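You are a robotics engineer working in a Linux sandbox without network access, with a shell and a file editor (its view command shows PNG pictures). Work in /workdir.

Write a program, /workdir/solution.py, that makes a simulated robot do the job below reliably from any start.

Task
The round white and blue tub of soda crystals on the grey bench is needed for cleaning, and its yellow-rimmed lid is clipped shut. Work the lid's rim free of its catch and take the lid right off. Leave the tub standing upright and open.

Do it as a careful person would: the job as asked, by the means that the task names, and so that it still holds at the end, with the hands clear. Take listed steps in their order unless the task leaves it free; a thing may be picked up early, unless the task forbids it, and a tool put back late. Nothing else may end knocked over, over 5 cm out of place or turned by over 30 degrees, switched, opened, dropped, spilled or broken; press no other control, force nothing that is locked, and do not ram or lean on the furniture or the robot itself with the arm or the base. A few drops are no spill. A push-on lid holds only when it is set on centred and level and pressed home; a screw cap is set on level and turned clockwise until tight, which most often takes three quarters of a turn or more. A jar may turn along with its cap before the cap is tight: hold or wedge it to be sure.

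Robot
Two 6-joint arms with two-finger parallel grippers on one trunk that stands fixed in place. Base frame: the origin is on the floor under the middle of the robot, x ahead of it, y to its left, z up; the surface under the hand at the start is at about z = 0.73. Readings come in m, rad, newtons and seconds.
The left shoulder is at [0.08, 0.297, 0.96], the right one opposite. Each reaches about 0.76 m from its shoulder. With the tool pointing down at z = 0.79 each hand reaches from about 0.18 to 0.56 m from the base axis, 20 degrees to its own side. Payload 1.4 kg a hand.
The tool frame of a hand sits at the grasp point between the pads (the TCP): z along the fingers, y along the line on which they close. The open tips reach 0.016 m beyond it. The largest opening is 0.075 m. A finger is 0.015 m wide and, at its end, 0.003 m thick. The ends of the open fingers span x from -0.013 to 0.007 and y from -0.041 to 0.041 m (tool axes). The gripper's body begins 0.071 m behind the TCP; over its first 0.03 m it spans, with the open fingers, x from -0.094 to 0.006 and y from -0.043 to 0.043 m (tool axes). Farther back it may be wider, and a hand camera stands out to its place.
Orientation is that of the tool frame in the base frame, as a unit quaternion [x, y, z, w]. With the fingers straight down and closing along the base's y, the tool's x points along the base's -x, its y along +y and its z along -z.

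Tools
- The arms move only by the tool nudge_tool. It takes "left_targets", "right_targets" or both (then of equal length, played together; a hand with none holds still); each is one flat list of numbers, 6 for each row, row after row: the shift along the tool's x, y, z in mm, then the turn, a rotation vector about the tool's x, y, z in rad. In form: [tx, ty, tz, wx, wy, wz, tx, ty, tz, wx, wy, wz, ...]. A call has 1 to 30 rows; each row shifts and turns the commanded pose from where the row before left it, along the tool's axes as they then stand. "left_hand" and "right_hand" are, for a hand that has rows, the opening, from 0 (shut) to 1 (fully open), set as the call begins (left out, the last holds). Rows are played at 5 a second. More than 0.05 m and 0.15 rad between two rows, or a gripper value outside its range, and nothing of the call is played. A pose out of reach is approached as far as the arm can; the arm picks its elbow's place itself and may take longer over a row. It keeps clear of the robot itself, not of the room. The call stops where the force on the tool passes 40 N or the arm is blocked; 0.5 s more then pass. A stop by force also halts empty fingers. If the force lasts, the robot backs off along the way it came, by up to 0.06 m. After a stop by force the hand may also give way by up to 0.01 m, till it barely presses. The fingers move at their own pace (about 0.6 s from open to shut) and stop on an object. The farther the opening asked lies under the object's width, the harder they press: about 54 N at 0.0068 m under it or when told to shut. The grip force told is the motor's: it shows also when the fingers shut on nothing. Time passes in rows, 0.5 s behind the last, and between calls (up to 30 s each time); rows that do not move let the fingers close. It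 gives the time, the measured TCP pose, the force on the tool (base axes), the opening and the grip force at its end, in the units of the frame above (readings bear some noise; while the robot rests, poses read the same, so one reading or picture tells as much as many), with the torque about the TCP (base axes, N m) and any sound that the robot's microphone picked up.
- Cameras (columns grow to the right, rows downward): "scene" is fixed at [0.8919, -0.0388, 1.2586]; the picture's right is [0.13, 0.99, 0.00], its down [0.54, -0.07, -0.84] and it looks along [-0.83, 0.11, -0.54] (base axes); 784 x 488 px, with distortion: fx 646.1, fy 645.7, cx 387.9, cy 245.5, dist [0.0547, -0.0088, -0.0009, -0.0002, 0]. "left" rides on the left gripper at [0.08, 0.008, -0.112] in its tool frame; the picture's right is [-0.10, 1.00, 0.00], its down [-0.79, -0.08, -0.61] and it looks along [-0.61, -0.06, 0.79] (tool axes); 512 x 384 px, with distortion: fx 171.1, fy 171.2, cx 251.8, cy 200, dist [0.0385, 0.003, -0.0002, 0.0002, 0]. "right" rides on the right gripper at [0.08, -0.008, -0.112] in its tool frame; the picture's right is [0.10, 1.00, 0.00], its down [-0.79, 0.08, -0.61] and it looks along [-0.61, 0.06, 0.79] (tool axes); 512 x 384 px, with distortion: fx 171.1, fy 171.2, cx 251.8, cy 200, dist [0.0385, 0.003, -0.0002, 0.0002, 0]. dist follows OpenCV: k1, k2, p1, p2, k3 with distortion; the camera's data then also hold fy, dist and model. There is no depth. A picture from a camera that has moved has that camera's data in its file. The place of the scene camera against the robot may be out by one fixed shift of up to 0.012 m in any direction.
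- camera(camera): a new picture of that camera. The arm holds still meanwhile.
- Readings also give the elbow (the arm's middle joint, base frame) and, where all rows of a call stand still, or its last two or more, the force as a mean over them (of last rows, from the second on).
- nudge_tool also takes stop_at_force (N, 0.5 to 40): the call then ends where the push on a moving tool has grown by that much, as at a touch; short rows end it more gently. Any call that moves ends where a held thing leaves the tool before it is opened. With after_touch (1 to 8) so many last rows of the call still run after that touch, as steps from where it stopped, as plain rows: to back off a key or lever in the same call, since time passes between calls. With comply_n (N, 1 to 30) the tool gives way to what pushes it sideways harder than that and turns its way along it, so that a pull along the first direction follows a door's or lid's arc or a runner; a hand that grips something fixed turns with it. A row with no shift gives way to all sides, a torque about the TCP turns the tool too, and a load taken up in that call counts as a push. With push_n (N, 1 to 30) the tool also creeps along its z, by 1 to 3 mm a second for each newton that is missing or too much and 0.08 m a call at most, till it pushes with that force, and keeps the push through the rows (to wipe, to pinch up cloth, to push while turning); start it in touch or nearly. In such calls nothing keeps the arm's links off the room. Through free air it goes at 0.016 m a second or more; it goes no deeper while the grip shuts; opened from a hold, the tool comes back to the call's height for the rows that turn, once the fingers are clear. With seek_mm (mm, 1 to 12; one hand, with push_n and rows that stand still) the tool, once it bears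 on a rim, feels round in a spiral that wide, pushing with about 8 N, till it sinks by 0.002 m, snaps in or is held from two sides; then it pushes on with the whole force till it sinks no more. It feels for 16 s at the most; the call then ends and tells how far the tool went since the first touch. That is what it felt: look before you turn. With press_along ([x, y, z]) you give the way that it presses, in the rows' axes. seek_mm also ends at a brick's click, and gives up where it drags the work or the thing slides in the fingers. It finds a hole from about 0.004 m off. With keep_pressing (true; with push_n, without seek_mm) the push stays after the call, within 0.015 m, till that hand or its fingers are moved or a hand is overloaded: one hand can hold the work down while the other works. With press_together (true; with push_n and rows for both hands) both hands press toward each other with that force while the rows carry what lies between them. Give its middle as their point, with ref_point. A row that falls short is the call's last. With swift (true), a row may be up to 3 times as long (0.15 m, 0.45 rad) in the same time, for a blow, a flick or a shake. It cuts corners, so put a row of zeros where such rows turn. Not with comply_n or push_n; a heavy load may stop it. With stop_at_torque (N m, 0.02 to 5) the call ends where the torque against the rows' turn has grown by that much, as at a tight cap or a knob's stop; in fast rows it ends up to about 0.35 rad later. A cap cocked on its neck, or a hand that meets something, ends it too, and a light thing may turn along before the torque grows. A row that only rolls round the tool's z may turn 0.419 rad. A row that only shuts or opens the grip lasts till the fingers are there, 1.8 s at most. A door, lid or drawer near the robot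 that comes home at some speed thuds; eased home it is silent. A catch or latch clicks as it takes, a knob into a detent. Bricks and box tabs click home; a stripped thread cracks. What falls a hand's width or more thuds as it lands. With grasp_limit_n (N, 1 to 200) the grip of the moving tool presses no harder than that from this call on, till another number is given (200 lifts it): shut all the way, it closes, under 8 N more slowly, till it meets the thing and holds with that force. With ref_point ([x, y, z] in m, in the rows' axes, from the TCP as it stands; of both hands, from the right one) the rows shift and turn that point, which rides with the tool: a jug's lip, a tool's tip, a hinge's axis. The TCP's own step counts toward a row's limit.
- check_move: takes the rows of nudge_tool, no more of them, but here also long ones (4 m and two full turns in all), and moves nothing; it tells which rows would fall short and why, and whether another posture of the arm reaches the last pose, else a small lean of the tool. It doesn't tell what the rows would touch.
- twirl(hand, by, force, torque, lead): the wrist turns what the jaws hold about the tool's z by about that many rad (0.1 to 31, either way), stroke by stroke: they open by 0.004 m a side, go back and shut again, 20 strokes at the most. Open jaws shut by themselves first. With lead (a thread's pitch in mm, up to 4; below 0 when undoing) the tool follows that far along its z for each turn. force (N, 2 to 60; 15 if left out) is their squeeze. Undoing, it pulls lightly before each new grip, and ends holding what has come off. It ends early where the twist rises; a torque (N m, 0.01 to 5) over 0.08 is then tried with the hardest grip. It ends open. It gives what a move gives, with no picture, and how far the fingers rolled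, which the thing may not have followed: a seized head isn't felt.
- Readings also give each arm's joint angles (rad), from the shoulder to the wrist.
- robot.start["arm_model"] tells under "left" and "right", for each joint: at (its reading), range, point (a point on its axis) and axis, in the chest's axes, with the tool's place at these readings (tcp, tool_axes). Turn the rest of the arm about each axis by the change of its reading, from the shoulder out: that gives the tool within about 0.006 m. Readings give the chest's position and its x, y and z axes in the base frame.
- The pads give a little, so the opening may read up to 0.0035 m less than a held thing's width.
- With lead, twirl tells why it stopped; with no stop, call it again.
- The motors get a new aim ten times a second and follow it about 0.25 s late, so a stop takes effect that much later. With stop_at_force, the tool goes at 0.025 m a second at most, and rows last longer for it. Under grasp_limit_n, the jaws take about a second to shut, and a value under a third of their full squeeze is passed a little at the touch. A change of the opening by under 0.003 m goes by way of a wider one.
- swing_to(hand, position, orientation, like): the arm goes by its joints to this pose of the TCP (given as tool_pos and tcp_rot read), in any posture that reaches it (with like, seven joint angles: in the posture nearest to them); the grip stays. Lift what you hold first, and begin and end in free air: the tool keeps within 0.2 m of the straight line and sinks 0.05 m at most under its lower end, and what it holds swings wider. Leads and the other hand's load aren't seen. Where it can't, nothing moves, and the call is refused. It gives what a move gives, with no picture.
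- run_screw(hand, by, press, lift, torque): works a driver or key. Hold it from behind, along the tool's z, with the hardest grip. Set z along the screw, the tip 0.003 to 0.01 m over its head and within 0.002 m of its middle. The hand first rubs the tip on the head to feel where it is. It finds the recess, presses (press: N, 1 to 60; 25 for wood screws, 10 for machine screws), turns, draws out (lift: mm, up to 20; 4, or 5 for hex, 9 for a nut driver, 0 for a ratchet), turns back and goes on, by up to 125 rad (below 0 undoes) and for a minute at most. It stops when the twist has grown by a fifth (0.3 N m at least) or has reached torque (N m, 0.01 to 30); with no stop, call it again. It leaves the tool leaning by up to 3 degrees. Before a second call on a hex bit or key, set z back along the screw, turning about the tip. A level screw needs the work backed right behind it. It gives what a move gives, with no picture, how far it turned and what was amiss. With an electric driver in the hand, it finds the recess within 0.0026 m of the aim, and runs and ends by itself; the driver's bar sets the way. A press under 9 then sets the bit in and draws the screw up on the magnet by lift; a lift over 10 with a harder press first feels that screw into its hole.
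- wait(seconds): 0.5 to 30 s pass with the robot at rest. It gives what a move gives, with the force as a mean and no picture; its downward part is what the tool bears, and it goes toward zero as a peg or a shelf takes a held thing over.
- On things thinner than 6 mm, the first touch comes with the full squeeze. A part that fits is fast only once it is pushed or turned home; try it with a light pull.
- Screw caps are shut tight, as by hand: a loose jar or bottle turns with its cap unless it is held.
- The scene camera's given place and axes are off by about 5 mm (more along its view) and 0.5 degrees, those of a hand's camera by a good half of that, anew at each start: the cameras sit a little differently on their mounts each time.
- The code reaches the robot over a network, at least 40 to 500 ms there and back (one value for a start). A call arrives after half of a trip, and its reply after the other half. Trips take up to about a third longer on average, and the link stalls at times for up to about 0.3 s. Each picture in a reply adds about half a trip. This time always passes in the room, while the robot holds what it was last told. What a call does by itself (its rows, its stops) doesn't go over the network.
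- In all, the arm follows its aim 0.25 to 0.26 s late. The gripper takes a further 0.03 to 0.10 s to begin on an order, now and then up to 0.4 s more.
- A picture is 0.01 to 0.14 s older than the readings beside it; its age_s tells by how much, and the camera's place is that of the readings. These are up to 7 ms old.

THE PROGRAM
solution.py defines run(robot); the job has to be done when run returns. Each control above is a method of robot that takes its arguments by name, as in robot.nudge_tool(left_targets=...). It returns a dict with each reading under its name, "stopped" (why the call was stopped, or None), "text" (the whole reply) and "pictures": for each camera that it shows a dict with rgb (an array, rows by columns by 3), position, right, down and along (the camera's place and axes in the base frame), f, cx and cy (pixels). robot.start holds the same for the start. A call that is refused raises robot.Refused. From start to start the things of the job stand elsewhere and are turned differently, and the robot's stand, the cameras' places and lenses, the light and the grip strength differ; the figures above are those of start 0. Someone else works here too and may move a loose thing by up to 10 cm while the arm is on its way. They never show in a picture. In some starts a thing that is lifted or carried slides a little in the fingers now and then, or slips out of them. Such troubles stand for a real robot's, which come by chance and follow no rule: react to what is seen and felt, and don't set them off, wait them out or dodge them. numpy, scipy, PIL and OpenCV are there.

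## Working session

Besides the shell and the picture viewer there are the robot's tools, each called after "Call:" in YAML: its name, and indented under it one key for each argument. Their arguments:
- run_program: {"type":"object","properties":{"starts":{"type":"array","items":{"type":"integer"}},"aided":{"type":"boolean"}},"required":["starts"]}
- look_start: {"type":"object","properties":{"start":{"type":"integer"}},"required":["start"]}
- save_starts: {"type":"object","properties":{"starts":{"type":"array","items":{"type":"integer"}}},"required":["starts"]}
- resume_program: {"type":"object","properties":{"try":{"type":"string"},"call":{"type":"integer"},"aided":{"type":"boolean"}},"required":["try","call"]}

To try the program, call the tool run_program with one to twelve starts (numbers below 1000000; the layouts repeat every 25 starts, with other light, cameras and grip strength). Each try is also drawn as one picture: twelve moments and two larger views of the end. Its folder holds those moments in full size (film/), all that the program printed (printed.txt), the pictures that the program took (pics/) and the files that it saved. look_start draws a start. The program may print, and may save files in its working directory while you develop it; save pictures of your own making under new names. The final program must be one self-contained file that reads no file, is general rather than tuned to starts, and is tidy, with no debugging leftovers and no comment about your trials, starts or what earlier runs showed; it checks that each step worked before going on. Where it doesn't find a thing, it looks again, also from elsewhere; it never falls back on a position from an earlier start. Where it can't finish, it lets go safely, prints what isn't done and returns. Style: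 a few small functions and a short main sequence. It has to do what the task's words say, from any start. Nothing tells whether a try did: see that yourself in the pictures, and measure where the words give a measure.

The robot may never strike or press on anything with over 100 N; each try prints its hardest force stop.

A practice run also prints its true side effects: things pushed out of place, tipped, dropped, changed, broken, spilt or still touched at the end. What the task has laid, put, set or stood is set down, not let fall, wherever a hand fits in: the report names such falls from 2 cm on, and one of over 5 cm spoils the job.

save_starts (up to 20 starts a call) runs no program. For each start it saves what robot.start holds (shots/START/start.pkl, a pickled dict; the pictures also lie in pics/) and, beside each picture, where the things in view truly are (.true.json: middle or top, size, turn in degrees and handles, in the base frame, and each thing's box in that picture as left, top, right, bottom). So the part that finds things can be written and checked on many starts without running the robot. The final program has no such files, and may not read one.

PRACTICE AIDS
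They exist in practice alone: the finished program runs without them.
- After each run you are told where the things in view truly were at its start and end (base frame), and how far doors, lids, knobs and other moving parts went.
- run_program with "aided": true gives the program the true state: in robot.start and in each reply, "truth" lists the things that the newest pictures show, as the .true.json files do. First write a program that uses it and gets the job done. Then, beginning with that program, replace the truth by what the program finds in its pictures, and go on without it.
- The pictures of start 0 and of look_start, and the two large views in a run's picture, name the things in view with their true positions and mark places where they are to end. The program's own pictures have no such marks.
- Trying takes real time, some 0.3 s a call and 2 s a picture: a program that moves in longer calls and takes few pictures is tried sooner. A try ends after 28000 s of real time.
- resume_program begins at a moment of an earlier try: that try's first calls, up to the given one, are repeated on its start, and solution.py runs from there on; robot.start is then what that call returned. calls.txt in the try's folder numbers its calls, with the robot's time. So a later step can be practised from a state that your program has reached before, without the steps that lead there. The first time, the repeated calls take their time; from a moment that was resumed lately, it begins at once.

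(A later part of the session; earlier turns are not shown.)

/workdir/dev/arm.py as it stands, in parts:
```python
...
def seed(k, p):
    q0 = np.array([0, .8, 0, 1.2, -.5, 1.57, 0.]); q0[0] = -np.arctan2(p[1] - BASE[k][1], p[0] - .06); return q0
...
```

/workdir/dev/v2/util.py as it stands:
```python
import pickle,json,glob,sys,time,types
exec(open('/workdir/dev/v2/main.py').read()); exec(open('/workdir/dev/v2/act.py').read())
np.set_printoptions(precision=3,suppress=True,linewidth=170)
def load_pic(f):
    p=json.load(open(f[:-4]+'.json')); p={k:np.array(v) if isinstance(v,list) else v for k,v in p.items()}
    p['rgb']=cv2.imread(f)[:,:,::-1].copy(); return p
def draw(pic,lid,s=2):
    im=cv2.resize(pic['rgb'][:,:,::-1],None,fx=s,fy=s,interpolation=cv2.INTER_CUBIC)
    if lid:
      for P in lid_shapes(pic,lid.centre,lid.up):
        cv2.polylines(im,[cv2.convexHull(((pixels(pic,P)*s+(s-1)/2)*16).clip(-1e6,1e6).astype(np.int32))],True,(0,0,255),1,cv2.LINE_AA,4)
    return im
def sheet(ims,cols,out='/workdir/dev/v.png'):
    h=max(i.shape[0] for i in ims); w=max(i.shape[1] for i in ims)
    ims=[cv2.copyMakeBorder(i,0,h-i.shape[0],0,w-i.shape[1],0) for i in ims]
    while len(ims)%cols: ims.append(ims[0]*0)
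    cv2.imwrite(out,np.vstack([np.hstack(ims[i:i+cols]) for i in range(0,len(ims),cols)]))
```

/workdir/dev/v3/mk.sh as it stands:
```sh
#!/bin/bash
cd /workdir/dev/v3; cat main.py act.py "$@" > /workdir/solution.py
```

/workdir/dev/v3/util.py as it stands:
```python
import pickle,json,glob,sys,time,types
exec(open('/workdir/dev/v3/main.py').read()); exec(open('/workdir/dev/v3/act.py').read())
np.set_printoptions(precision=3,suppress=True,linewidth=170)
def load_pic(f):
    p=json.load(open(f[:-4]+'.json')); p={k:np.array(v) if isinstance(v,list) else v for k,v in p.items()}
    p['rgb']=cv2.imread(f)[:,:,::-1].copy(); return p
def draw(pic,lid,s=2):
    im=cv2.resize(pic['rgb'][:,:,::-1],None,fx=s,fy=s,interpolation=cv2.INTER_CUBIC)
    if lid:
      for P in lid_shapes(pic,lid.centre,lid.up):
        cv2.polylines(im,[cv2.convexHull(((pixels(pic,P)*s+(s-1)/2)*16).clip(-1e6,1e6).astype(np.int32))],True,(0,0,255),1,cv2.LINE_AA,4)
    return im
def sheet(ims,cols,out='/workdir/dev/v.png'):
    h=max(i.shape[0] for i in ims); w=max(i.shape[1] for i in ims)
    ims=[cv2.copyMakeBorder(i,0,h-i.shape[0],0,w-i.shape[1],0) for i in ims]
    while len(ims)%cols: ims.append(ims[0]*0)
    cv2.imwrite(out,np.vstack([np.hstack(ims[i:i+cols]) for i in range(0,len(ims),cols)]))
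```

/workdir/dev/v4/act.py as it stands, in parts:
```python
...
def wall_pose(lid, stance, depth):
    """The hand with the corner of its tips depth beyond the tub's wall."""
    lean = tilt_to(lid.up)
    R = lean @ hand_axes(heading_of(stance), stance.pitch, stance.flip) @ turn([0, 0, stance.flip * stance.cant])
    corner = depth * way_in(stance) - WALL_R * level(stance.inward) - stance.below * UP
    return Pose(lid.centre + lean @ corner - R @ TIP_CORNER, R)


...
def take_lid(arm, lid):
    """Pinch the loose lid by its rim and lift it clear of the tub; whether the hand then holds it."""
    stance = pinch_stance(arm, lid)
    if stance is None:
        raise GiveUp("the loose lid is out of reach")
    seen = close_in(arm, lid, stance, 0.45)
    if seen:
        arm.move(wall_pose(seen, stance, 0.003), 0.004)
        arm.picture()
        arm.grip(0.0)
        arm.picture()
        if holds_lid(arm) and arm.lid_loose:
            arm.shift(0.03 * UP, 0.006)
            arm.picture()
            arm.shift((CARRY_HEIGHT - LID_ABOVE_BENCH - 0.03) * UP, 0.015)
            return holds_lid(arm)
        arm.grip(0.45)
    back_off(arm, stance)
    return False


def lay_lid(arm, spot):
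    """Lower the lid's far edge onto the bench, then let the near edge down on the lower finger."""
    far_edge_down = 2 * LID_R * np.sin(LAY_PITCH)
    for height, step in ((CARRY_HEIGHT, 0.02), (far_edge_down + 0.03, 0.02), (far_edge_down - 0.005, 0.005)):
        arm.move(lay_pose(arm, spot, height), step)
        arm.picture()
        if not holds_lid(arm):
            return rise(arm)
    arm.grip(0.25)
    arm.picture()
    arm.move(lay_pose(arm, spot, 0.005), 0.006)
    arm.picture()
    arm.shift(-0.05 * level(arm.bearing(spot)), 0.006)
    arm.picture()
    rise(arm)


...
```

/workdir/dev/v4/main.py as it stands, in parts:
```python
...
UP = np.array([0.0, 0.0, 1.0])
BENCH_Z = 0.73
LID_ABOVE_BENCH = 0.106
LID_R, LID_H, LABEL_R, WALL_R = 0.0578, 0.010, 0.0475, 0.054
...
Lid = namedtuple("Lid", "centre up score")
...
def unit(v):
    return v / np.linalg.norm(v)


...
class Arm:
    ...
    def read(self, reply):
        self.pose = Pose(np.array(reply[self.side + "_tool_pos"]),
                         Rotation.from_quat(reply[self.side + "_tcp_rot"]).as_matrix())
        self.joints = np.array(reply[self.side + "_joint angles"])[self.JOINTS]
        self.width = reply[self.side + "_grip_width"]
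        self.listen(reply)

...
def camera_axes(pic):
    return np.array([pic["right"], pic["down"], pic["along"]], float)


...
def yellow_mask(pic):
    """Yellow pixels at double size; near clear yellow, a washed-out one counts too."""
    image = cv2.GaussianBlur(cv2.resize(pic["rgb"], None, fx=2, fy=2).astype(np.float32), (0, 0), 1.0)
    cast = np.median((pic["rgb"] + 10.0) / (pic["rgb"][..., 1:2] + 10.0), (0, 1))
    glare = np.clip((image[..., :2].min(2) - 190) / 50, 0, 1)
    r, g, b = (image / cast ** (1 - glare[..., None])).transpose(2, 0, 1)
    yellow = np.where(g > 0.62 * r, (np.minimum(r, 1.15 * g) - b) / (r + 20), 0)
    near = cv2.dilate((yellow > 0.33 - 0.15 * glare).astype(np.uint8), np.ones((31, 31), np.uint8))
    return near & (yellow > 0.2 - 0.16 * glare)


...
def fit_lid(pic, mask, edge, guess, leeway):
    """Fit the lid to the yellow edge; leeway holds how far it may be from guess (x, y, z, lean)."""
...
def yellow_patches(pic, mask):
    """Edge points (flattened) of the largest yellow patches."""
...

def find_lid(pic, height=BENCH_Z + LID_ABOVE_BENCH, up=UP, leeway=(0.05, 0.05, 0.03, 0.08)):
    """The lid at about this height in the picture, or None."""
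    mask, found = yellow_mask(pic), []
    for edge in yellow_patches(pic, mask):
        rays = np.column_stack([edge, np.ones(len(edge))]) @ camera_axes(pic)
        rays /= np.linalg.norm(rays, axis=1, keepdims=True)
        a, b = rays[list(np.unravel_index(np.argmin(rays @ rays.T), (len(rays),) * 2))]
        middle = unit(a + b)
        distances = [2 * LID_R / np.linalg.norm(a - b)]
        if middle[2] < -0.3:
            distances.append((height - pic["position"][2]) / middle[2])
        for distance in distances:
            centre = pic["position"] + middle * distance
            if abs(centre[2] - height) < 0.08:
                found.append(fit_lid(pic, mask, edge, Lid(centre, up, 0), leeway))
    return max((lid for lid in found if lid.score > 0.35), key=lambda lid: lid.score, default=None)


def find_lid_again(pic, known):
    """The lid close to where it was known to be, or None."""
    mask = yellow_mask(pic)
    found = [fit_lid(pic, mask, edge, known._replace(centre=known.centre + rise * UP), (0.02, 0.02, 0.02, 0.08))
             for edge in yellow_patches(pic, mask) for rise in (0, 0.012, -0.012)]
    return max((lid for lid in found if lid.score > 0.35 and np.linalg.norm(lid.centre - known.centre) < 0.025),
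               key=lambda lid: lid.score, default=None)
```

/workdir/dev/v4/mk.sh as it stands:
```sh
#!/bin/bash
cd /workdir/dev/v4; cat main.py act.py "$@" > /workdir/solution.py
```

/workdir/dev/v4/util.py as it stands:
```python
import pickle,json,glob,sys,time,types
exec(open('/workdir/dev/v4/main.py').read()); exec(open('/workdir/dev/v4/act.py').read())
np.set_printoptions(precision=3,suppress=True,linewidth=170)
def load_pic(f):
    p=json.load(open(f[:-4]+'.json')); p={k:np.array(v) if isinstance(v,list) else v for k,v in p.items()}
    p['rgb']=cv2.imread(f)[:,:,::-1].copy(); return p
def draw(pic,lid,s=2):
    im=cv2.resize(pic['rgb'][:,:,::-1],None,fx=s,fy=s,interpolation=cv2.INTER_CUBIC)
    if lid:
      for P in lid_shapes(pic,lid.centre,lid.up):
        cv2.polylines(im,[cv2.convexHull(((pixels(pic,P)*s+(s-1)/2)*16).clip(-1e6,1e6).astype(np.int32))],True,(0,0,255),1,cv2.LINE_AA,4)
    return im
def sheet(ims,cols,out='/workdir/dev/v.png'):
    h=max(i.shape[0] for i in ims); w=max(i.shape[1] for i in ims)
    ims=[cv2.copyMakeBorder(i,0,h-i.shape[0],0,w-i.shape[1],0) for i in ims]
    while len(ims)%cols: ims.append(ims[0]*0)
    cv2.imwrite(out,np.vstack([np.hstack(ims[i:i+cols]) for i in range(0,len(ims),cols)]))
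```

```bash
cd /workdir && cut -c1-210 runs/028_start21/log.txt
```

```text
1 t=1.2 r 3 rows [ 321.5 -367.6 1019.9] F [0.7, 0.3, -2.2] w 0.075 q [-0.25  0.01  1.64  1.32  1.57  0.01]
2 camera scene tub [0.611, 0.083, 0.784] y-122 t0 lid [0.611, 0.083, 0.836] y-122 t0
  find_lid -> Lid([618.3  67.1 837.5] [-0.001 -0.013] 0.78)
  locate -> Lid([618.3  67.1 837.5] [0. 0.] 0.78)
  pry_stances -> (St(in -85 sl 25 p 0 c 15 -1) St(in 95 sl 25 p 30 c 0 1))
3 t=5.4 r 15 rows [604.6 -49.6 900.8] F [1.9, 0.1, 1.6] w 0.0 q [0.18 1.06 0.95 0.42 0.73 0.87]
4 camera right tub [0.611, 0.083, 0.784] y-122 t0 lid [0.611, 0.083, 0.836] y-122 t0
  camera_error -> [-1.7 -2.2 -1.1]
  find_lid -> Lid([606.5  78.  837.1] [ 0.068 -0.009] 0.75)
5 t=7.5 r 5 rows [609.2 -19.6 827.2] F [-4.9, -1.2, 2.7] w 0.0 q [0.23 1.26 0.85 0.3  0.75 0.94]
6 camera right tub [0.611, 0.083, 0.784] y-122 t0 lid [0.611, 0.083, 0.836] y-122 t0
  geo gap 29.9 below 14.3 slant 16 lead -0.48 pitch 29.7 score 0.80
7 t=9.7 r 4 rows [615.6   2.2 820.4] F [-15.4, -4.5, 3.1] w 0.0 q [0.27 1.38 0.65 0.39 0.76 0.98]
8 camera right tub [0.611, 0.083, 0.784] y-122 t0 lid [0.611, 0.083, 0.836] y-122 t0
  geo gap 9.5 below 21.1 slant 17 lead -0.47 pitch 30.1 score 0.68
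  close_in -> Lid([614.4  81.  834.2] [ 0.071 -0.008] 0.68)
9 t=11.7 r 3 rows [621.4  11.2 824.4] F [2.2, -0.3, 1.2] w 0.0 q [0.28 1.44 0.51 0.44 0.77 0.99]
10 t=15.7 l 17 rows [585.4 180.2 895.5] F [3.5, -0.2, 0.6] w 0.0 q [-0.09  1.08  1.64 -1.14  0.43  1.83]
11 camera left tub [0.611, 0.083, 0.784] y-122 t0 lid [0.611, 0.083, 0.836] y-122 t0
  camera_error -> [ 0.8 -1.1  0.6]
  find_lid -> Lid([604.   99.3 846.2] [ 0.006 -0.029] 0.42)
12 t=17.3 l 3 rows [588.4 198.5 834.3] F [-2.7, -0.8, 3.8] w 0.0 q [-0.13  1.25  1.53 -1.15  0.39  1.77]
13 camera left tub [0.611, 0.083, 0.784] y-122 t0 lid [0.611, 0.083, 0.836] y-122 t0
  geo gap 27.6 below 4.1 slant -21 lead 0.07 pitch 1.4 score 0.69
14 t=19.7 l 5 rows [594.2 179.1 825. ] F [-5.0, -0.3, 3.8] w 0.0 q [-0.09  1.32  1.47 -1.21  0.43  1.82]
15 camera left tub [0.611, 0.083, 0.784] y-122 t0 lid [0.611, 0.083, 0.836] y-122 t0
  geo gap 15.6 below 12.4 slant -22 lead 0.09 pitch 1.3 score 0.75
  close_in -> Lid([605.   93.  839.8] [-0.031  0.006] 0.75)
16 t=21.9 l 4 rows [598.4 164.1 824.9] F [-6.8, 0.6, 5.2] w 0.0 q [-0.06  1.35  1.43 -1.25  0.46  1.85]
17 t=24.5 l 10 rows [591.8 149.7 825.1] F [1.7, 3.6, -1.4] w 0.0 q [-0.03  1.35  1.44 -1.26  0.45  1.85] RF [4.6, -3.9, -0.4]
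18 t=25.9 l 3 rows [590.4 150.9 820.6] F [-4.8, 4.7, 0.5] w 0.0218 q [-0.04  1.35  1.44 -1.25  0.45  1.85] heard: pop
19 t=28.1 l 8 rows [595.7 163.1 823. ] F [-3.0, -0.2, 1.1] w 0.022 q [-0.06  1.36  1.44 -1.26  0.46  1.85] RF [-8.7, -2.0, 0.0]
20 t=29.6 l 4 rows [587.7 199.1 824.3] F [5.3, -0.5, -4.5] w 0.022 q [-0.13  1.34  1.48 -1.3   0.39  1.87]
21 t=31.0 l 4 rows [587.4 197.  919.2] F [4.5, 1.2, -4.8] w 0.022 q [-0.13  1.05  1.63 -1.18  0.4   1.87]
22 t=32.4 r 4 rows [612.9 -24.3 813.7] F [-3.0, 0.3, -3.1] w 0.0 q [0.22 1.32 0.77 0.36 0.74 0.93]
23 t=33.8 r 4 rows [615.4 -23.3 919.1] F [7.5, 1.6, -0.3] w 0.0 q [0.22 1.22 0.56 0.66 0.74 0.93]
24 t=37.7 r 16 rows [ 319.8 -366.1 1023.1] F [4.6, -0.6, 2.6] w 0.0 q [-0.25 -0.    1.64  1.32  1.57  0.01]
  unclip -> Lid([605.   93.  839.8] [0. 0.] 0.75)
25 t=41.8 l 17 rows [ 378.4  179.5 1001.4] F [0.9, -0.1, -3.0] w 0.0 q [ 0.36  0.28  1.4   1.29  1.57 -0.  ]
26 camera left tub [0.611, 0.09, 0.784] y-127 t0 lid [0.611, 0.091, 0.837] y-128 t0
  choose_spot -> [505. -43. 730.]
  pinch_stance -> St(in -41 sl -11 p 0 c 0 -1)
27 t=45.9 l 16 rows [556.9 203.2 902.9] F [0.0, -0.2, 2.3] w 0.034 q [-0.14  0.92  1.92 -1.27  0.53  1.57]
28 camera left tub [0.611, 0.09, 0.784] y-127 t0 lid [0.611, 0.091, 0.837] y-128 t0
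  find_lid -> Lid([605.2 102.7 843.4] [ 0.01  -0.005] 0.56)
29 t=47.6 l 4 rows [539.2 176.3 844.3] F [0.3, 1.3, 2.5] w 0.034 q [-0.08  1.08  1.96 -1.45  0.58  1.57]
30 camera left tub [0.611, 0.09, 0.784] y-127 t0 lid [0.611, 0.091, 0.837] y-128 t0
  geo gap 27.0 below -5.2 slant 6 lead -0.01 pitch 0.6 score 0.80
31 t=49.9 l 4 rows [548.7 158.4 838.7] F [-1.3, -0.2, 3.6] w 0.034 q [-0.04  1.12  1.9  -1.45  0.63  1.57]
32 camera left tub [0.611, 0.09, 0.784] y-127 t0 lid [0.611, 0.091, 0.837] y-128 t0
  geo gap 12.9 below 0.3 slant 10 lead -0.01 pitch 0.6 score 0.81
  close_in -> Lid([603.   97.  839.9] [-0.012  0.005] 0.81)
33 t=52.1 l 4 rows [559.6 146.7 839.7] F [-4.6, 1.2, 5.3] w 0.034 q [-0.01  1.14  1.84 -1.44  0.66  1.58]
34 camera left tub [0.611, 0.09, 0.784] y-127 t0 lid [0.611, 0.091, 0.837] y-128 t0
  geo gap 13.7 below 0.6 slant 10 lead 0.00 pitch -0.2 score 0.96
35 t=54.0 l 3 rows [560.5 146.6 839.6] F [-2.5, 1.3, 2.9] w 0.0 q [-0.01  1.14  1.84 -1.44  0.66  1.58]
36 camera left tub [0.611, 0.09, 0.784] y-127 t0 lid [0.611, 0.091, 0.837] y-128 t0
  geo gap -0.4 below -0.3 slant 10 lead -0.01 pitch 0.5 score 0.66
37 t=56.2 l 3 rows [560.4 146.6 839.4] F [-2.9, 0.7, 2.5] w 0.034 q [-0.01  1.15  1.84 -1.44  0.66  1.58]
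38 t=57.7 l 4 rows [535.1 173.  839.6] F [3.9, -1.3, -5.2] w 0.034 q [-0.08  1.11  1.96 -1.5   0.59  1.58]
39 t=58.9 l 3 rows [535.2 171.8 919.8] F [2.6, 0.1, -4.2] w 0.034 q [-0.07  0.83  2.06 -1.33  0.59  1.58]
  take_lid -> False
40 t=63.0 l 17 rows [438.8   8.3 990.1] F [10.5, -7.8, 3.0] w 0.0 q [ 0.66  0.9   0.47  1.49  1.57 -0.  ]
41 camera left tub [0.611, 0.09, 0.784] y-127 t0 lid [0.611, 0.091, 0.837] y-128 t0
  find_lid -> None
42 t=64.9 l 4 rows [ 346.    79.7 1001.8] F [5.1, -4.0, 2.8] w 0.0 q [ 0.66  0.36  1.3   1.31  1.57 -0.  ]
43 camera left tub [0.611, 0.09, 0.784] y-127 t0 lid [0.611, 0.091, 0.837] y-128 t0
  find_lid -> None
  lies_on_bench -> False
44 camera scene tub [0.611, 0.09, 0.784] y-127 t0 lid [0.611, 0.091, 0.837] y-128 t0
  find_lid -> Lid([620.6  74.8 841.2] [-0.007 -0.005] 0.77)
  locate -> Lid([620.6  74.8 841.2] [0. 0.] 0.77)
  unclip -> Lid([620.6  74.8 841.2] [0. 0.] 0.77)
45 t=67.4 l 4 rows [397.7 166.4 997.5] F [-5.5, 1.8, -3.6] w 0.0 q [0.38 0.38 1.29 1.31 1.57 0.  ]
46 camera left tub [0.611, 0.09, 0.784] y-127 t0 lid [0.611, 0.091, 0.837] y-128 t0
  choose_spot -> [508.6 -49.2 730. ]
  pinch_stance -> St(in -42 sl -11 p 0 c 0 -1)
47 t=71.4 l 16 rows [573.2 185.8 904.2] F [2.9, 0.3, 1.3] w 0.034 q [-0.1   0.95  1.84 -1.22  0.56  1.57]
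48 camera left tub [0.611, 0.09, 0.784] y-127 t0 lid [0.611, 0.091, 0.837] y-128 t0
  find_lid -> Lid([607.6  98.6 843. ] [ 0.007 -0.007] 0.57)
49 t=73.1 l 4 rows [542.3 173.2 842.1] F [1.2, 0.4, 4.2] w 0.034 q [-0.08  1.09  1.93 -1.43  0.58  1.56]
50 camera left tub [0.611, 0.09, 0.784] y-127 t0 lid [0.611, 0.091, 0.837] y-128 t0
  geo gap 43.5 below 0.1 slant 7 lead 0.02 pitch -1.3 score 0.93
51 t=75.7 l 6 rows [564.  145.  841.4] F [-2.6, 0.6, 3.3] w 0.034 q [-0.01  1.11  1.83 -1.32  0.64  1.54]
52 camera left tub [0.611, 0.09, 0.784] y-127 t0 lid [0.611, 0.091, 0.837] y-128 t0
  geo gap 8.2 below 0.0 slant 10 lead 0.01 pitch -0.6 score 0.84
  close_in -> Lid([613.7  85.8 838.6] [ 0.032 -0.024] 0.84)
53 t=77.9 l 4 rows [569.8 139.1 842.9] F [-4.4, 1.5, 1.4] w 0.034 q [ 0.    1.11  1.8  -1.28  0.65  1.54]
54 camera left tub [0.612, 0.09, 0.784] y-127 t0 lid [0.612, 0.09, 0.837] y-128 t0
  geo gap 2.6 below -3.0 slant 11 lead -0.07 pitch 3.4 score 0.87
55 t=79.7 l 3 rows [570.9 138.4 842.5] F [-2.5, 0.9, 1.6] w 0.0084 q [ 0.01  1.11  1.8  -1.28  0.66  1.54]
56 camera left tub [0.614, 0.088, 0.784] y-128 t0 lid [0.614, 0.088, 0.839] y-129 t2
  geo gap 3.3 below 1.7 slant 9 lead 0.00 pitch -0.1 score 0.72
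57 t=82.1 l 6 rows [569.5 135.6 869.5] F [3.1, 0.5, -3.6] w 0.0084 q [ 0.01  1.02  1.84 -1.23  0.66  1.54]
58 camera left tub [0.614, 0.088, 0.784] y-128 t0 lid [0.612, 0.085, 0.865] y-129 t2
59 t=84.0 l 4 rows [572.5 138.5 931.5] F [4.5, -1.2, -3.3] w 0.0084 q [ 0.01  0.83  1.88 -1.09  0.66  1.54]
  take_lid -> True
60 t=86.8 l 11 rows [453.  -10.9 935.5] F [4.1, -1.4, -0.9] w 0.0084 q [ 0.55  0.29  2.11 -0.22  1.48  1.51]
61 camera left tub [0.614, 0.088, 0.784] y-128 t0 lid [0.499, -0.042, 0.892] y-116 t33
62 t=88.8 l 6 rows [452.6  -9.7 833.3] F [0.1, 0.0, 2.1] w 0.0084 q [ 0.55  0.58  2.21 -0.6   1.48  1.51]
63 camera left tub [0.614, 0.088, 0.784] y-128 t0 lid [0.498, -0.041, 0.79] y-117 t34
64 t=90.9 l 7 rows [456.9 -13.2 806.2] F [-2.3, 2.3, 2.1] w 0.0084 q [ 0.55  0.7   2.2  -0.73  1.47  1.51]
65 camera left tub [0.614, 0.088, 0.784] y-128 t0 lid [0.504, -0.046, 0.765] y-117 t32
66 t=92.9 l 3 rows [456.7 -13.6 807.1] F [0.6, -0.5, 0.9] w 0.0183 q [ 0.55  0.7   2.2  -0.74  1.47  1.51]
67 camera left tub [0.614, 0.088, 0.784] y-128 t0 lid [0.503, -0.045, 0.763] y-116 t30
68 t=95.7 l 10 rows [457.2 -13.7 753. ] F [-3.6, 3.2, 5.7] w 0.0183 q [ 0.55  0.9   2.16 -0.91  1.48  1.51]
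69 camera left tub [0.614, 0.088, 0.784] y-128 t0 lid [0.51, -0.051, 0.735] y-117 t0
70 t=98.2 l 9 rows [420.1  16.6 753. ] F [1.2, -1.5, -3.1] w 0.0183 q [ 0.53  0.86  2.37 -1.08  1.46  1.5 ]
71 camera left tub [0.614, 0.088, 0.784] y-128 t0 lid [0.51, -0.051, 0.735] y-117 t0
72 t=100.2 l 6 rows [414.6  20.8 919.4] F [0.4, -0.6, -3.1] w 0.0183 q [ 0.53  0.17  2.35 -0.34  1.46  1.5 ]
  lay_lid -> None
73 t=104.0 l 15 rows [436.4   6.7 996.3] F [-9.3, 6.8, -5.0] w 0.0 q [ 0.66  0.87  0.5   1.48  1.57 -0.  ]
74 camera left tub [0.614, 0.088, 0.784] y-128 t0 lid [0.51, -0.051, 0.735] y-117 t0
  find_lid -> Lid([513.1 -52.1 746.5] [-0.02   0.005] 0.98)
  lies_on_bench -> True
```

```bash
cd /workdir/dev/v4 && ls ../../runs/028_start21/pics/*left.png | xargs -n1 basename | tr '\n' ' '; cat > t1.py <<'EOF'
exec(open('util.py').read())
ims=[]
fs=sorted(glob.glob('/workdir/runs/028_start21/pics/*left.png'))
for f in [fs[i] for i in (1,2,3,5,6,7,8,13,14)]:
    p=load_pic(f); l=find_lid(p); l2=find_lid_again(p,Lid(np.array([.61,.09,.84]),UP,1)); print(f[-12:],l,l2)
    m=yellow_mask(p); im=draw(p,l2 or l,2); cs=cv2.findContours(m,cv2.RETR_LIST,cv2.CHAIN_APPROX_NONE)[0]; cv2.drawContours(im,cs,-1,(0,255,0),1)
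    ims.append(im[:520,280:800])
sheet(ims,3)
EOF
python3 t1.py
```

```text
000_left.png 013_left.png 015_left.png 017_left.png 032_left.png 034_left.png 037_left.png 039_left.png 041_left.png 044_left.png 050_left.png 052_left.png 055_left.png 058_left.png 060_left.png 062_left.png 065_left.png 067_left.png 069_left.png 073_left.png 075_left.png 078_left.png 080_left.png 082_left.png 085_left.png 089_left.png 013_left.png Lid(centre=array([0.604, 0.1  , 0.845]), up=array([ 0.006, -0.029,  1.   ]), score=np.float64(0.423690244799455)) Lid(centre=array([0.604, 0.099, 0.844]), up=array([ 0.015, -0.027,  1.   ]), score=np.float64(0.4251085913701368))
015_left.png Lid(centre=array([0.612, 0.083, 0.837]), up=array([-0.022,  0.004,  1.   ]), score=np.float64(0.8179248741017526)) Lid(centre=array([0.61 , 0.084, 0.837]), up=array([-0.02 ,  0.002,  1.   ]), score=np.float64(0.78535542447499))
017_left.png Lid(centre=array([0.613, 0.079, 0.838]), up=array([-0.033,  0.016,  0.999]), score=np.float64(0.9353244751142576)) Lid(centre=array([0.613, 0.079, 0.838]), up=array([-0.032,  0.016,  0.999]), score=np.float64(0.943384441646991))
034_left.png Lid(centre=array([0.606, 0.104, 0.842]), up=array([ 0.01 , -0.005,  1.   ]), score=np.float64(0.5571700237723134)) Lid(centre=array([0.615, 0.092, 0.839]), up=array([-0.022, -0.   ,  1.   ]), score=np.float64(0.7264912156394793))
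037_left.png Lid(centre=array([0.616, 0.087, 0.839]), up=array([-0.041,  0.015,  0.999]), score=np.float64(0.9673076923076923)) Lid(centre=array([0.615, 0.087, 0.839]), up=array([-0.04 ,  0.015,  0.999]), score=np.float64(0.9673155491468397))
039_left.png Lid(centre=array([0.615, 0.087, 0.84 ]), up=array([-0.005, -0.006,  1.   ]), score=np.float64(0.9580748663101605)) Lid(centre=array([0.615, 0.087, 0.84 ]), up=array([-0.005, -0.006,  1.   ]), score=np.float64(0.9574695447745245))
041_left.png Lid(centre=array([0.615, 0.086, 0.84 ]), up=array([-0.015,  0.001,  1.   ]), score=np.float64(0.9547546012269938)) Lid(centre=array([0.615, 0.086, 0.84 ]), up=array([-0.016,  0.001,  1.   ]), score=np.float64(0.9567723342939481))
058_left.png Lid(centre=array([0.608, 0.1  , 0.842]), up=array([ 0.007, -0.007,  1.   ]), score=np.float64(0.5683724579083942)) Lid(centre=array([0.612, 0.094, 0.84 ]), up=array([-0.001, -0.008,  1.   ]), score=np.float64(0.6460331533773088))
060_left.png Lid(centre=array([0.616, 0.086, 0.841]), up=array([-0.051,  0.02 ,  0.999]), score=np.float64(0.9677877783041212)) Lid(centre=array([0.616, 0.086, 0.841]), up=array([-0.051,  0.022,  0.998]), score=np.float64(0.9655741570384343))
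```

View /workdir/dev/v.png

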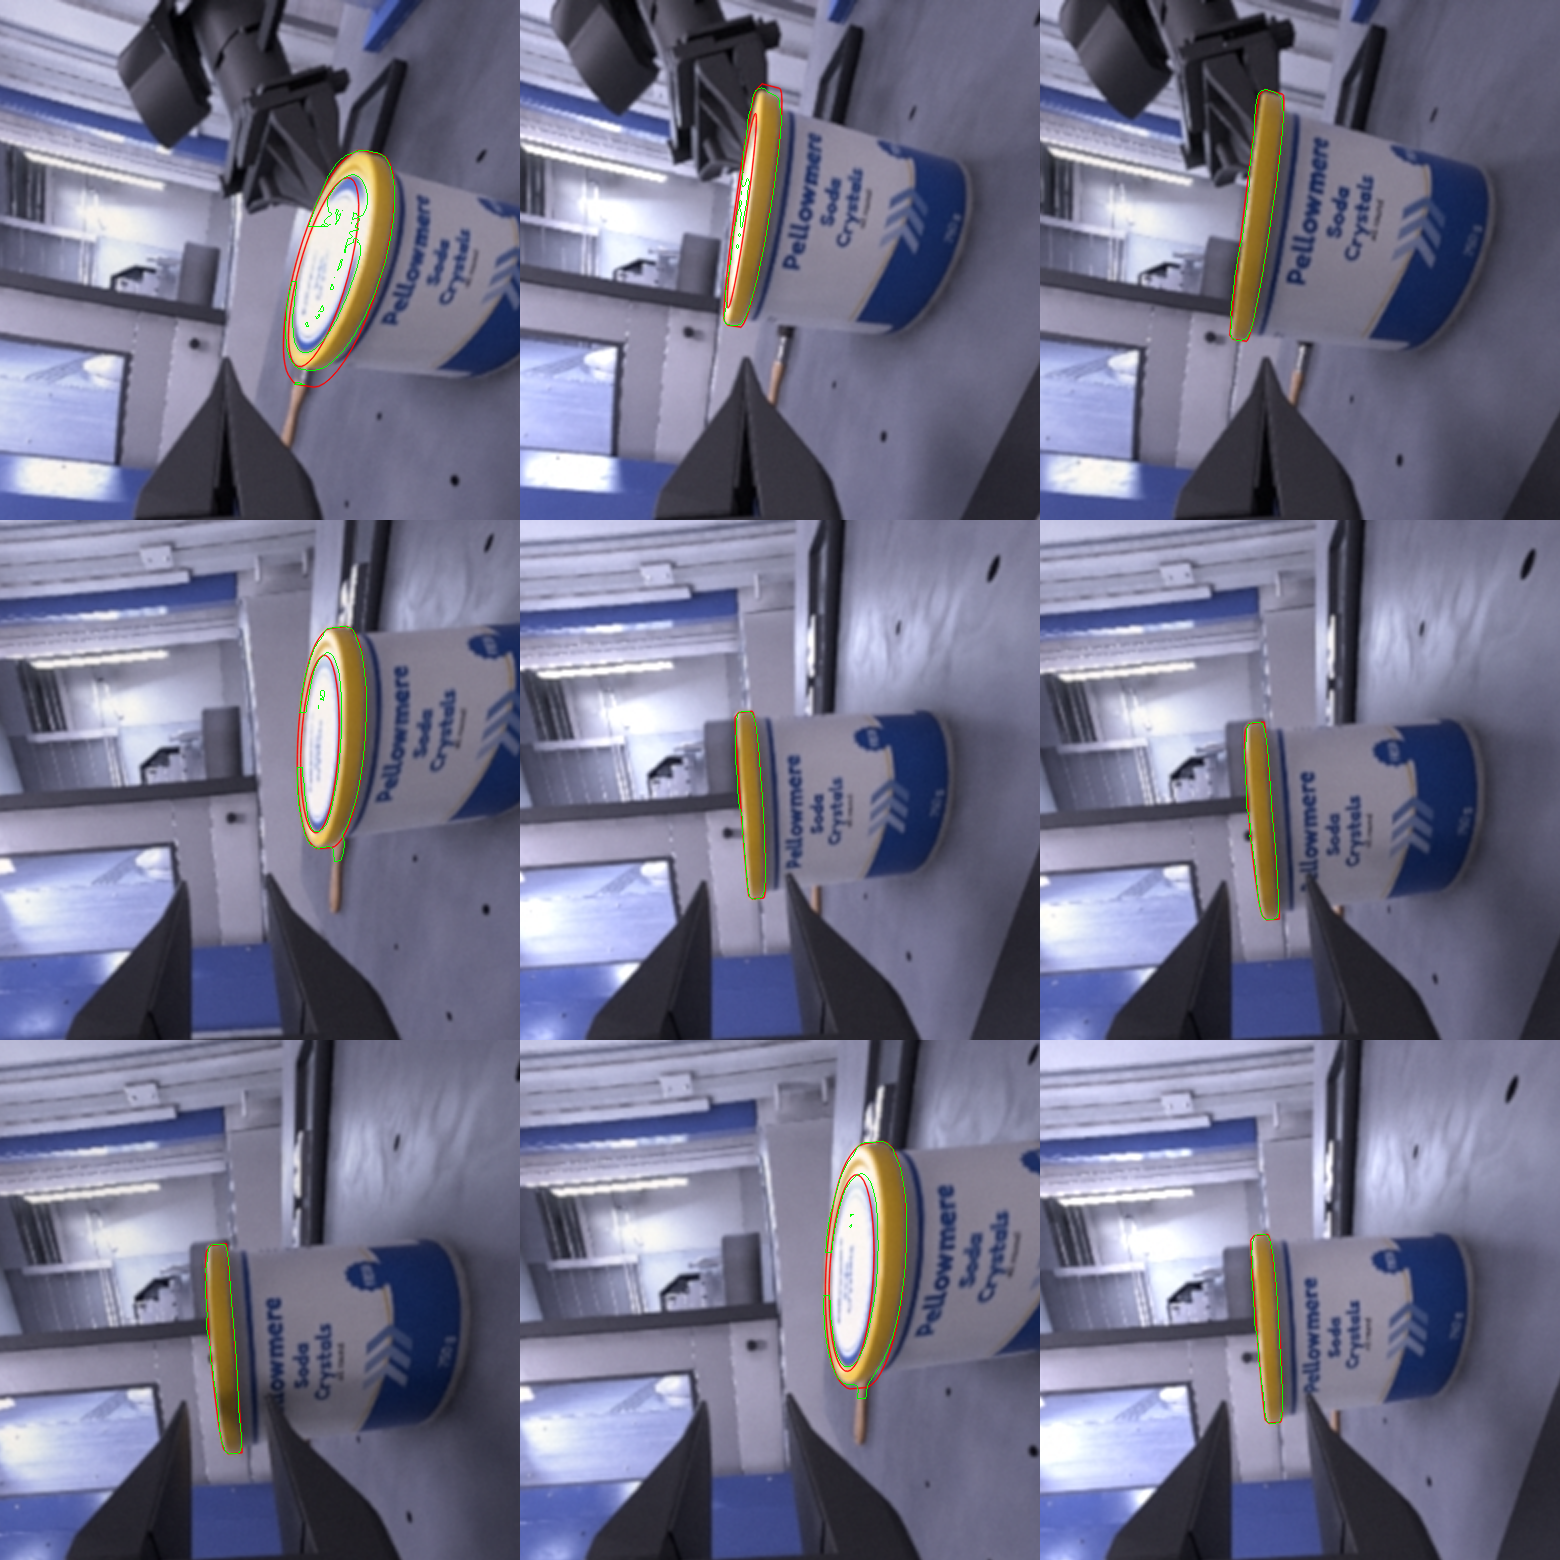

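```bash
cd /workdir/dev/v4 && cat ../v2/t4.py | head -30; cat ../v2/t7.py; cat > t3.py <<'EOF'
exec(open('util.py').read())
import random
fs=sorted(glob.glob('/workdir/runs/0[12]*/pics/*left.png')+glob.glob('/workdir/runs/02*/pics/*right.png')); random.seed(1); random.shuffle(fs)
fs=fs[:60]+[f'/workdir/shots/{s}/pics/000_scene.png' for s in range(0,40,2)]
for f in fs:
    pic=load_pic(f); image=pic['rgb'].astype(np.float32)
    cast = np.median((pic["rgb"] + 10.0) / (pic["rgb"][..., 1:2] + 10.0), (0, 1))
    glare = np.clip((image[..., :2].min(2) - 190) / 50, 0, 1)
    r, g, b = (image / cast ** (1 - glare[..., None])).transpose(2, 0, 1)
    m=yellow_mask(pic)[::2,::2]; m=cv2.erode(m,np.ones((2,2),np.uint8))>0
    if m.sum()<100: continue
    hue=(g-b)/(r-b+1e-3); sat=(r-b)/(r+20)
    weak=(sat>0.25)&(~m)&(r>60)&(cv2.dilate(m.astype(np.uint8),np.ones((9,9),np.uint8))==0)
    print(f[14:30],np.percentile(hue[m],[1,5,50,95]).round(2),np.percentile(hue[weak],[25,50,75,95]).round(2) if weak.sum()>40 else '')
EOF
python3 t3.py | head -70
```

```text
exec(open('util.py').read())
import re
def run_pics(run):
    """pictures of a run with tool pose and corrected camera"""
    L=open(f'../../runs/{run}/log.txt').read().split('\n'); out={}
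    fs=sorted(glob.glob(f'../../runs/{run}/pics/*_left.png')); p0=load_pic(fs[0])
    s=int(run.split('start')[1]); S=pickle.load(open(f'../../shots/{s}/start.pkl','rb')); q=S['pictures']['left']
    P=np.array(S['left_tool_pos']); R=Rotation.from_quat(S['left_tcp_rot']).as_matrix()
    cp=R.T@(q['position']-P); cR=R.T@camera_axes(q).T
    err=np.array(re.search(r'\[(.*)\]',[l for l in L if 'camera_error' in l][0]).group(1).split(),float)/1000
    for f,n in zip(fs[1:],[int(l.split()[0]) for l in L if 'camera left' in l]):
        p=load_pic(f); Rt=camera_axes(p).T@cR.T; T=Pose(p['position']-Rt@cp,Rt); p['position']=p['position']+Rt@err
        out[n]=(p,T)
    return out,L
def lid_of(l):
    v=np.array(re.findall(r'-?\d+\.\d*',l),float); return Lid(v[:3]/1000,unit(np.r_[v[3:5],1]),v[5])
if __name__=='__main__':
  ims=[]
  for run in ('021_start1','021_start3','021_start22'):
    pics,L=run_pics(run)
    i=[i for i,l in enumerate(L) if 'close_in -> Lid' in l][0]; lid=lid_of(L[i]); n=int(L[i+1].split()[0])
    for k in (max(k for k in pics if k<n-3),n-3,n):
        p,T=pics[k]; mask=yellow_mask(p)
        f=max((fit_lid(p,mask,e,lid,(.02,.02,.02,.1)) for e in yellow_patches(p,mask)),key=lambda l:l.score)
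        tip=T.p+T.R@TIP_CORNER; d=f.centre-tip
        print(run,k,'diff',((f.centre-lid.centre)*1000).round(1),f.up[:2],round(f.score,2),'dist',round(np.hypot(*d[:2])*1000,1),'slant',round(np.degrees(np.arctan2(d[1],d[0])-np.arctan2(T.R[1,2],T.R[0,2])),1),'below',round(d[2]*1000,1))
        if k!=n-3: ims.append(draw(p,lid,2)[0:460,340:760])
  sheet(ims[0::2]+ims[1::2],3)
exec(open('util.py').read())
from multiprocessing import Pool
import re
def f(a):
    fn,c=a; l=find_lid(load_pic(fn)); return (np.nan,0) if l is None else (np.linalg.norm(l.centre[:2]-c[:2])*1000,l.score)
def truth(r):
    m=re.search(r'lid \[(.*?)\]',open(r+'/log.txt').read()); return np.array(m.group(1).split(','),float)
groups={}
groups['scene']=[]
for s in range(40):
    t=json.load(open(glob.glob(f'../../shots/{s}/pics/*scene.true.json')[0])); t=t['things'] if isinstance(t,dict) else t
    t=[x for x in t if x['name']=='lid']
    if t: groups['scene'].append((glob.glob(f'../../shots/{s}/pics/*scene.png')[0],np.array(t[0]['centre'])))
groups['12']=[(x,truth('../../runs/021_start12')) for x in sorted(glob.glob('../../runs/021_start12/pics/*left.png'))[1:]]
groups['first']=[(sorted(glob.glob(r+'/pics/*left.png'))[1],truth(r)) for r in sorted(glob.glob('../../runs/02[12]_*'))]
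groups['last']=[(sorted(glob.glob(r+'/pics/*left.png'))[-1],truth(r)) for r in sorted(glob.glob('../../runs/021_start[268]')+glob.glob('../../runs/021_start2[24]')+glob.glob('../../runs/022_*'))]
for k,g in groups.items():
    with Pool(2) as P: r=np.array(P.map(f,g))
    print(k,' '.join(f'{d:.0f}/{s*100:.0f}' for d,s in r))
025_start10/pics [0.56 0.62 0.7  0.73] [-0.04 -0.02  0.47  0.53]
022_start1/pics/ [0.55 0.64 0.72 0.79] [0.44 0.48 0.5  0.65]
025_start21/pics [0.42 0.62 0.79 0.91] 
025_start10/pics [0.6  0.64 0.71 0.8 ] [0.48 0.51 0.53 0.55]
021_start2/pics/ [0.52 0.64 0.73 0.9 ] [0.03 0.48 0.52 0.55]
024_start19/pics [0.61 0.64 0.7  0.72] [0.43 0.5  0.53 0.57]
026_start0/pics/ [0.61 0.65 0.71 0.77] [0.49 0.51 0.52 0.75]
024_start21/pics [0.57 0.62 0.7  0.72] [0.06 0.08 0.09 0.17]
021_start8/pics/ [0.64 0.67 0.71 0.83] [0.02 0.49 0.51 0.68]
024_start21/pics [0.56 0.61 0.7  0.72] [0.07 0.09 0.09 0.19]
025_start21/pics [0.58 0.62 0.7  0.72] [0.06 0.09 0.5  0.54]
025_start21/pics [0.55 0.61 0.69 0.71] [0.04 0.05 0.34 0.52]
021_start7/pics/ [0.68 0.69 0.85 0.93] 
025_start10/pics [0.55 0.63 0.7  0.73] [-0.02  0.    0.01  0.21]
024_start19/pics [0.4  0.54 0.92 1.02] [-0.02  0.    0.03  0.14]
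028_start21/pics [0.5  0.58 0.71 0.79] [0.03 0.12 0.5  0.53]
021_start7/pics/ [0.62 0.66 0.71 0.73] [0.03 0.04 0.04 0.07]
024_start21/pics [0.59 0.63 0.69 0.79] [0.43 0.5  0.53 0.55]
028_start21/pics [0.54 0.6  0.7  0.75] 
023_start10/pics [0.57 0.63 0.71 0.91] 
024_start21/pics [0.57 0.61 0.69 0.71] [0.07 0.47 0.54 0.67]
026_start21/pics [0.54 0.6  0.7  0.72] [0.03 0.05 0.06 0.5 ]
021_start6/pics/ [0.61 0.65 0.71 0.73] [0.02 0.44 0.5  0.66]
025_start21/pics [0.58 0.62 0.69 0.71] [0.07 0.08 0.09 0.21]
021_start5/pics/ [0.45 0.66 0.87 0.95] [-0.    0.01  0.03  0.18]
021_start12/pics [0.29 0.53 1.11 2.04] [-0.01  0.01  0.03  0.17]
025_start21/pics [0.55 0.62 0.7  0.75] [0.47 0.51 0.53 0.54]
017_start2/pics/ [0.56 0.63 0.71 0.74] [0.48 0.5  0.52 0.54]
026_start12/pics [0.64 0.7  1.16 1.24] [0.49 0.5  0.51 0.54]
022_start4/pics/ [0.58 0.63 0.72 1.  ] 
024_start19/pics [0.57 0.62 0.7  0.72] [0.04 0.05 0.09 0.7 ]
022_start1/pics/ [0.69 0.7  0.85 0.96] 
018_start2/pics/ [0.57 0.64 0.73 0.93] 
028_start21/pics [0.57 0.61 0.69 0.72] [0.03 0.04 0.05 0.12]
016_start2/pics/ [0.56 0.62 0.7  0.75] [0.46 0.5  0.53 0.7 ]
025_start21/pics [0.59 0.62 0.7  0.74] [0.44 0.51 0.53 0.55]
022_start10/pics [0.47 0.59 0.7  0.9 ] [-0.03 -0.    0.43  0.67]
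026_start12/pics [0.66 0.7  0.89 1.18] [0.5  0.51 0.52 0.54]
025_start21/pics [0.53 0.6  0.7  0.87] [0.06 0.08 0.08 0.11]
025_start10/pics [0.56 0.63 0.7  0.73] [-0.02 -0.01  0.02  0.63]
026_start12/pics [0.65 0.68 0.71 1.  ] [0.48 0.5  0.52 0.66]
026_start0/pics/ [0.61 0.65 0.71 0.8 ] [0.49 0.5  0.52 0.53]
021_start6/pics/ [0.6  0.65 0.71 0.73] [0.   0.02 0.03 0.09]
022_start7/pics/ [0.64 0.67 0.7  0.75] [0.04 0.51 0.54 0.77]
028_start21/pics [0.57 0.62 0.7  0.73] [0.02 0.04 0.44 0.51]
021_start10/pics [0.57 0.63 0.71 0.74] [0.45 0.47 0.49 0.53]
026_start0/pics/ [0.62 0.66 0.73 0.84] [0.48 0.49 0.51 0.54]
026_start21/pics [0.57 0.61 0.7  0.72] [0.04 0.05 0.43 0.53]
025_start10/pics [0.54 0.62 0.7  0.73] [-0.02  0.44  0.48  0.53]
026_start0/pics/ [0.61 0.65 0.71 0.79] [0.48 0.49 0.51 0.54]
011_start10/pics [0.39 0.49 0.62 0.71] 
024_start21/pics [0.58 0.62 0.7  0.71] [0.07 0.47 0.52 0.54]
024_start19/pics [0.58 0.63 0.7  0.72] [0.04 0.05 0.49 0.68]
018_start2/pics/ [0.54 0.62 0.71 0.77] 
013_start9/pics/ [0.66 0.7  0.73 0.88] [0.04 0.05 0.06 0.08]
022_start1/pics/ [0.54 0.65 0.72 0.84] 
021_start4/pics/ [0.59 0.63 0.72 0.75] 
022_start1/pics/ [0.56 0.64 0.72 0.81] 
016_start2/pics/ [0.58 0.63 0.7  0.9 ] [0.44 0.51 0.53 0.72]
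024_start19/pics [0.58 0.63 0.7  0.72] [0.04 0.07 0.67 0.7 ]
/0/pics/000_scen [0.67 0.73 0.92 1.  ] 
/2/pics/000_scen [0.65 0.72 0.96 1.04] [-0.01  0.01  0.03  0.16]
/4/pics/000_scen [0.43 0.5  1.   1.03] [0.02 0.03 0.52 0.53]
/6/pics/000_scen [0.68 0.73 0.8  0.83] 
/8/pics/000_scen [0.64 0.71 0.93 1.  ] 
/10/pics/000_sce [0.64 0.7  0.95 1.  ] 
/12/pics/000_sce [0.73 0.77 1.   1.02] 
/14/pics/000_sce [0.64 0.71 0.98 1.02] [-0.03  0.01  0.03  0.14]
/16/pics/000_sce [0.69 0.74 0.97 1.01] 
/18/pics/000_sce [0.29 0.69 0.84 0.89] [0.01 0.02 0.04 0.08]
```

```bash
cd /workdir/dev/v4 && cp main.py main_old.py && python3 - <<'EOF'
s=open('main.py').read()
s=s.replace("yellow = np.where(g > 0.62 * r, (np.minimum(r, 1.15 * g) - b) / (r + 20), 0)","yellow = np.where(g - b > 0.57 * (r - b), (np.minimum(r, 1.15 * g) - b) / (r + 20), 0)")
i=s.index("def find_lid(")
s=s[:i]+'''def rough_places(pic, edge, height):
    """Where a lid with this edge may be: judged by its size and, seen from above, by its height."""
    rays = np.column_stack([edge, np.ones(len(edge))]) @ camera_axes(pic)
    rays /= np.linalg.norm(rays, axis=1, keepdims=True)
    a, b = rays[list(np.unravel_index(np.argmin(rays @ rays.T), (len(rays),) * 2))]
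    middle = unit(a + b)
    distances = [2 * LID_R / np.linalg.norm(a - b)]
    if middle[2] < -0.3:
        distances.append((height - pic["position"][2]) / middle[2])
    return [pic["position"] + middle * distance for distance in distances]


def best_lid(found):
    return max((lid for lid in found if lid.score > 0.35), key=lambda lid: lid.score, default=None)


def find_lid(pic, height=BENCH_Z + LID_ABOVE_BENCH):
    """The lid at about this height in the picture, or None."""
    mask = yellow_mask(pic)
    return best_lid(fit_lid(pic, mask, edge, Lid(centre, UP, 0), (0.05, 0.05, 0.03, 0.08))
                    for edge in yellow_patches(pic, mask)
                    for centre in rough_places(pic, edge, height) if abs(centre[2] - height) < 0.08)


def find_lid_again(pic, known):
    """The lid close to where it was known to be, or None."""
    mask, found = yellow_mask(pic), []
    for edge in yellow_patches(pic, mask):
        centres = rough_places(pic, edge, known.centre[2])[:1] + [known.centre + up * UP for up in (0, 0.012, -0.012)]
        found += [fit_lid(pic, mask, edge, known._replace(centre=centre), (0.02, 0.02, 0.02, 0.08))
                  for centre in centres if np.linalg.norm(centre - known.centre) < 0.05]
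    return best_lid(lid for lid in found if np.linalg.norm(lid.centre - known.centre) < 0.03)
'''
open('main.py','w').write(s)
EOF
cat > t7.py <<'EOF'
exec(open('util.py').read())
if len(sys.argv)>1: exec(open(sys.argv[1]).read())
from multiprocessing import Pool
import re
def f(a):
    fn,c=a; l=find_lid(load_pic(fn)); return (np.nan,0) if l is None else (np.linalg.norm(l.centre[:2]-c[:2])*1000,l.score)
def truth(r):
    m=re.search(r'lid \[(.*?)\]',open(r+'/log.txt').read()); return np.array(m.group(1).split(','),float)
groups={}
groups['scene']=[]
for s in range(40):
    t=json.load(open(glob.glob(f'../../shots/{s}/pics/*scene.true.json')[0])); t=t['things'] if isinstance(t,dict) else t
    t=[x for x in t if x['name']=='lid']
    if t: groups['scene'].append((glob.glob(f'../../shots/{s}/pics/*scene.png')[0],np.array(t[0]['centre'])))
groups['12']=[(x,truth('../../runs/021_start12')) for x in sorted(glob.glob('../../runs/021_start12/pics/*left.png'))[1:]]
groups['21']=[(x,truth('../../runs/028_start21')) for x in sorted(glob.glob('../../runs/028_start21/pics/*left.png'))[1:16]]
groups['first']=[(sorted(glob.glob(r+'/pics/*left.png'))[1],truth(r)) for r in sorted(glob.glob('../../runs/02[12]_*'))]
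groups['last']=[(sorted(glob.glob(r+'/pics/*left.png'))[-1],truth(r)) for r in sorted(glob.glob('../../runs/021_start[268]')+glob.glob('../../runs/021_start2[24]')+glob.glob('../../runs/022_*'))]
for k,g in groups.items():
    with Pool(2) as P: r=np.array(P.map(f,g))
    print(k,' '.join(f'{d:.0f}/{s*100:.0f}' for d,s in r))
EOF
python3 t7.py main_old.py; echo; python3 t7.py
```

```text
scene 19/79 5/81 7/78 32/54 11/57 7/79 11/75 8/77 9/79 5/81 6/83 19/64 11/64 13/81 8/82 9/78 10/76 16/91 1/85 7/76 2/77 18/77 10/78 8/80 15/77 5/72 5/79 12/75 13/80 12/93 3/78 6/80 14/81 3/76 18/84 9/87 5/77 9/79 6/72 5/90
12 10/52 nan/0 3/71 12/38
21 18/42 1/82 5/94 nan/0 21/56 6/97 5/96 5/95 52/90 4/96 5/98 13/43 17/57 6/97 5/88
first 21/91 20/59 10/52 23/54 8/70 13/69 13/92 17/84 4/84 11/73 4/57 12/72 29/91 20/59 14/92 15/77 4/74
last 22/86 11/86 5/82 13/85 4/93 45/90 9/88 28/92 14/85 22/89

scene 19/79 5/81 7/78 32/54 11/57 7/79 12/77 8/77 9/79 5/81 6/83 19/67 11/61 13/81 8/82 9/78 10/77 17/94 1/88 7/76 2/77 18/78 10/78 8/80 15/77 5/72 5/79 12/75 13/80 12/93 3/78 6/79 14/81 3/76 18/84 8/83 5/77 9/79 6/72 5/90
12 10/52 nan/0 3/71 8/52
21 2/70 1/80 4/94 nan/0 9/85 6/96 5/96 5/96 52/90 4/93 6/98 14/43 8/73 6/97 5/88
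first 20/90 4/82 10/52 23/54 8/68 13/69 14/92 15/80 5/69 12/74 4/57 12/72 28/90 4/79 14/92 15/88 4/74
last 21/78 11/85 5/85 13/85 4/93 45/89 9/85 28/92 14/84 22/89
```

```bash
cd /workdir/dev/v4 && python3 - <<'EOF'
s=open('act.py').read()
s=s.replace("wall_pose(seen, stance, 0.003), 0.004)","wall_pose(seen, stance, 0.004), 0.004)").replace("(far_edge_down - 0.005, 0.005)","(far_edge_down - 0.01, 0.005)")
open('act.py','w').write(s)
EOF
./mk.sh log.py; cat > ../sum.py <<'EOF'
import sys,re,glob
for r in sorted(glob.glob(f'/workdir/runs/{sys.argv[1]}_*')):
    print('==',r.split('/')[-1]); out=[]
    for l in open(r+'/log.txt'):
        l=l.strip()
        if l.startswith('geo'):
            v=l.split(); out.append(f'g{v[2]}/b{v[4]}/s{v[-1][1:]}')
        elif re.match(r'\d+ camera',l):
            m=re.search(r'lid \[(.*?)\] y\S+ t(\d+)',l)
            if m and (abs(float(m.group(1).split(',')[2])-.8365)>.001 or m.group(2)!='0'): out.append(f"[{l.split()[0]}:z{m.group(1).split(',')[2].strip()} t{m.group(2)}]")
        elif re.match(r'\d+ t=',l):
            n=re.sub(r'RF \[.*?\]','',l.split(' q [')[1].split(']',1)[1]).strip()
            if n: out.append(f'<{l.split()[0]}:{n[:110]}>')
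        elif l.startswith('find_lid'): out.append('F'+('-' if 'None' in l else l[-4:-1]))
        elif l.startswith('close_in'): out.append('|' if 'Lid' in l else 'LOST|')
        elif l.startswith(('take_lid','lies_on','choose_spot','locate')): out.append(re.sub(r'\s+',' ',l.replace(' -> ','=')).split('] [')[0]+';')
        elif l.startswith('pry_st'): out.append('\n PRY')
        elif l.startswith('pinch_st'): out.append('\n PINCH')
    print(' '.join(out))
EOF
```

```text
(no output)
```

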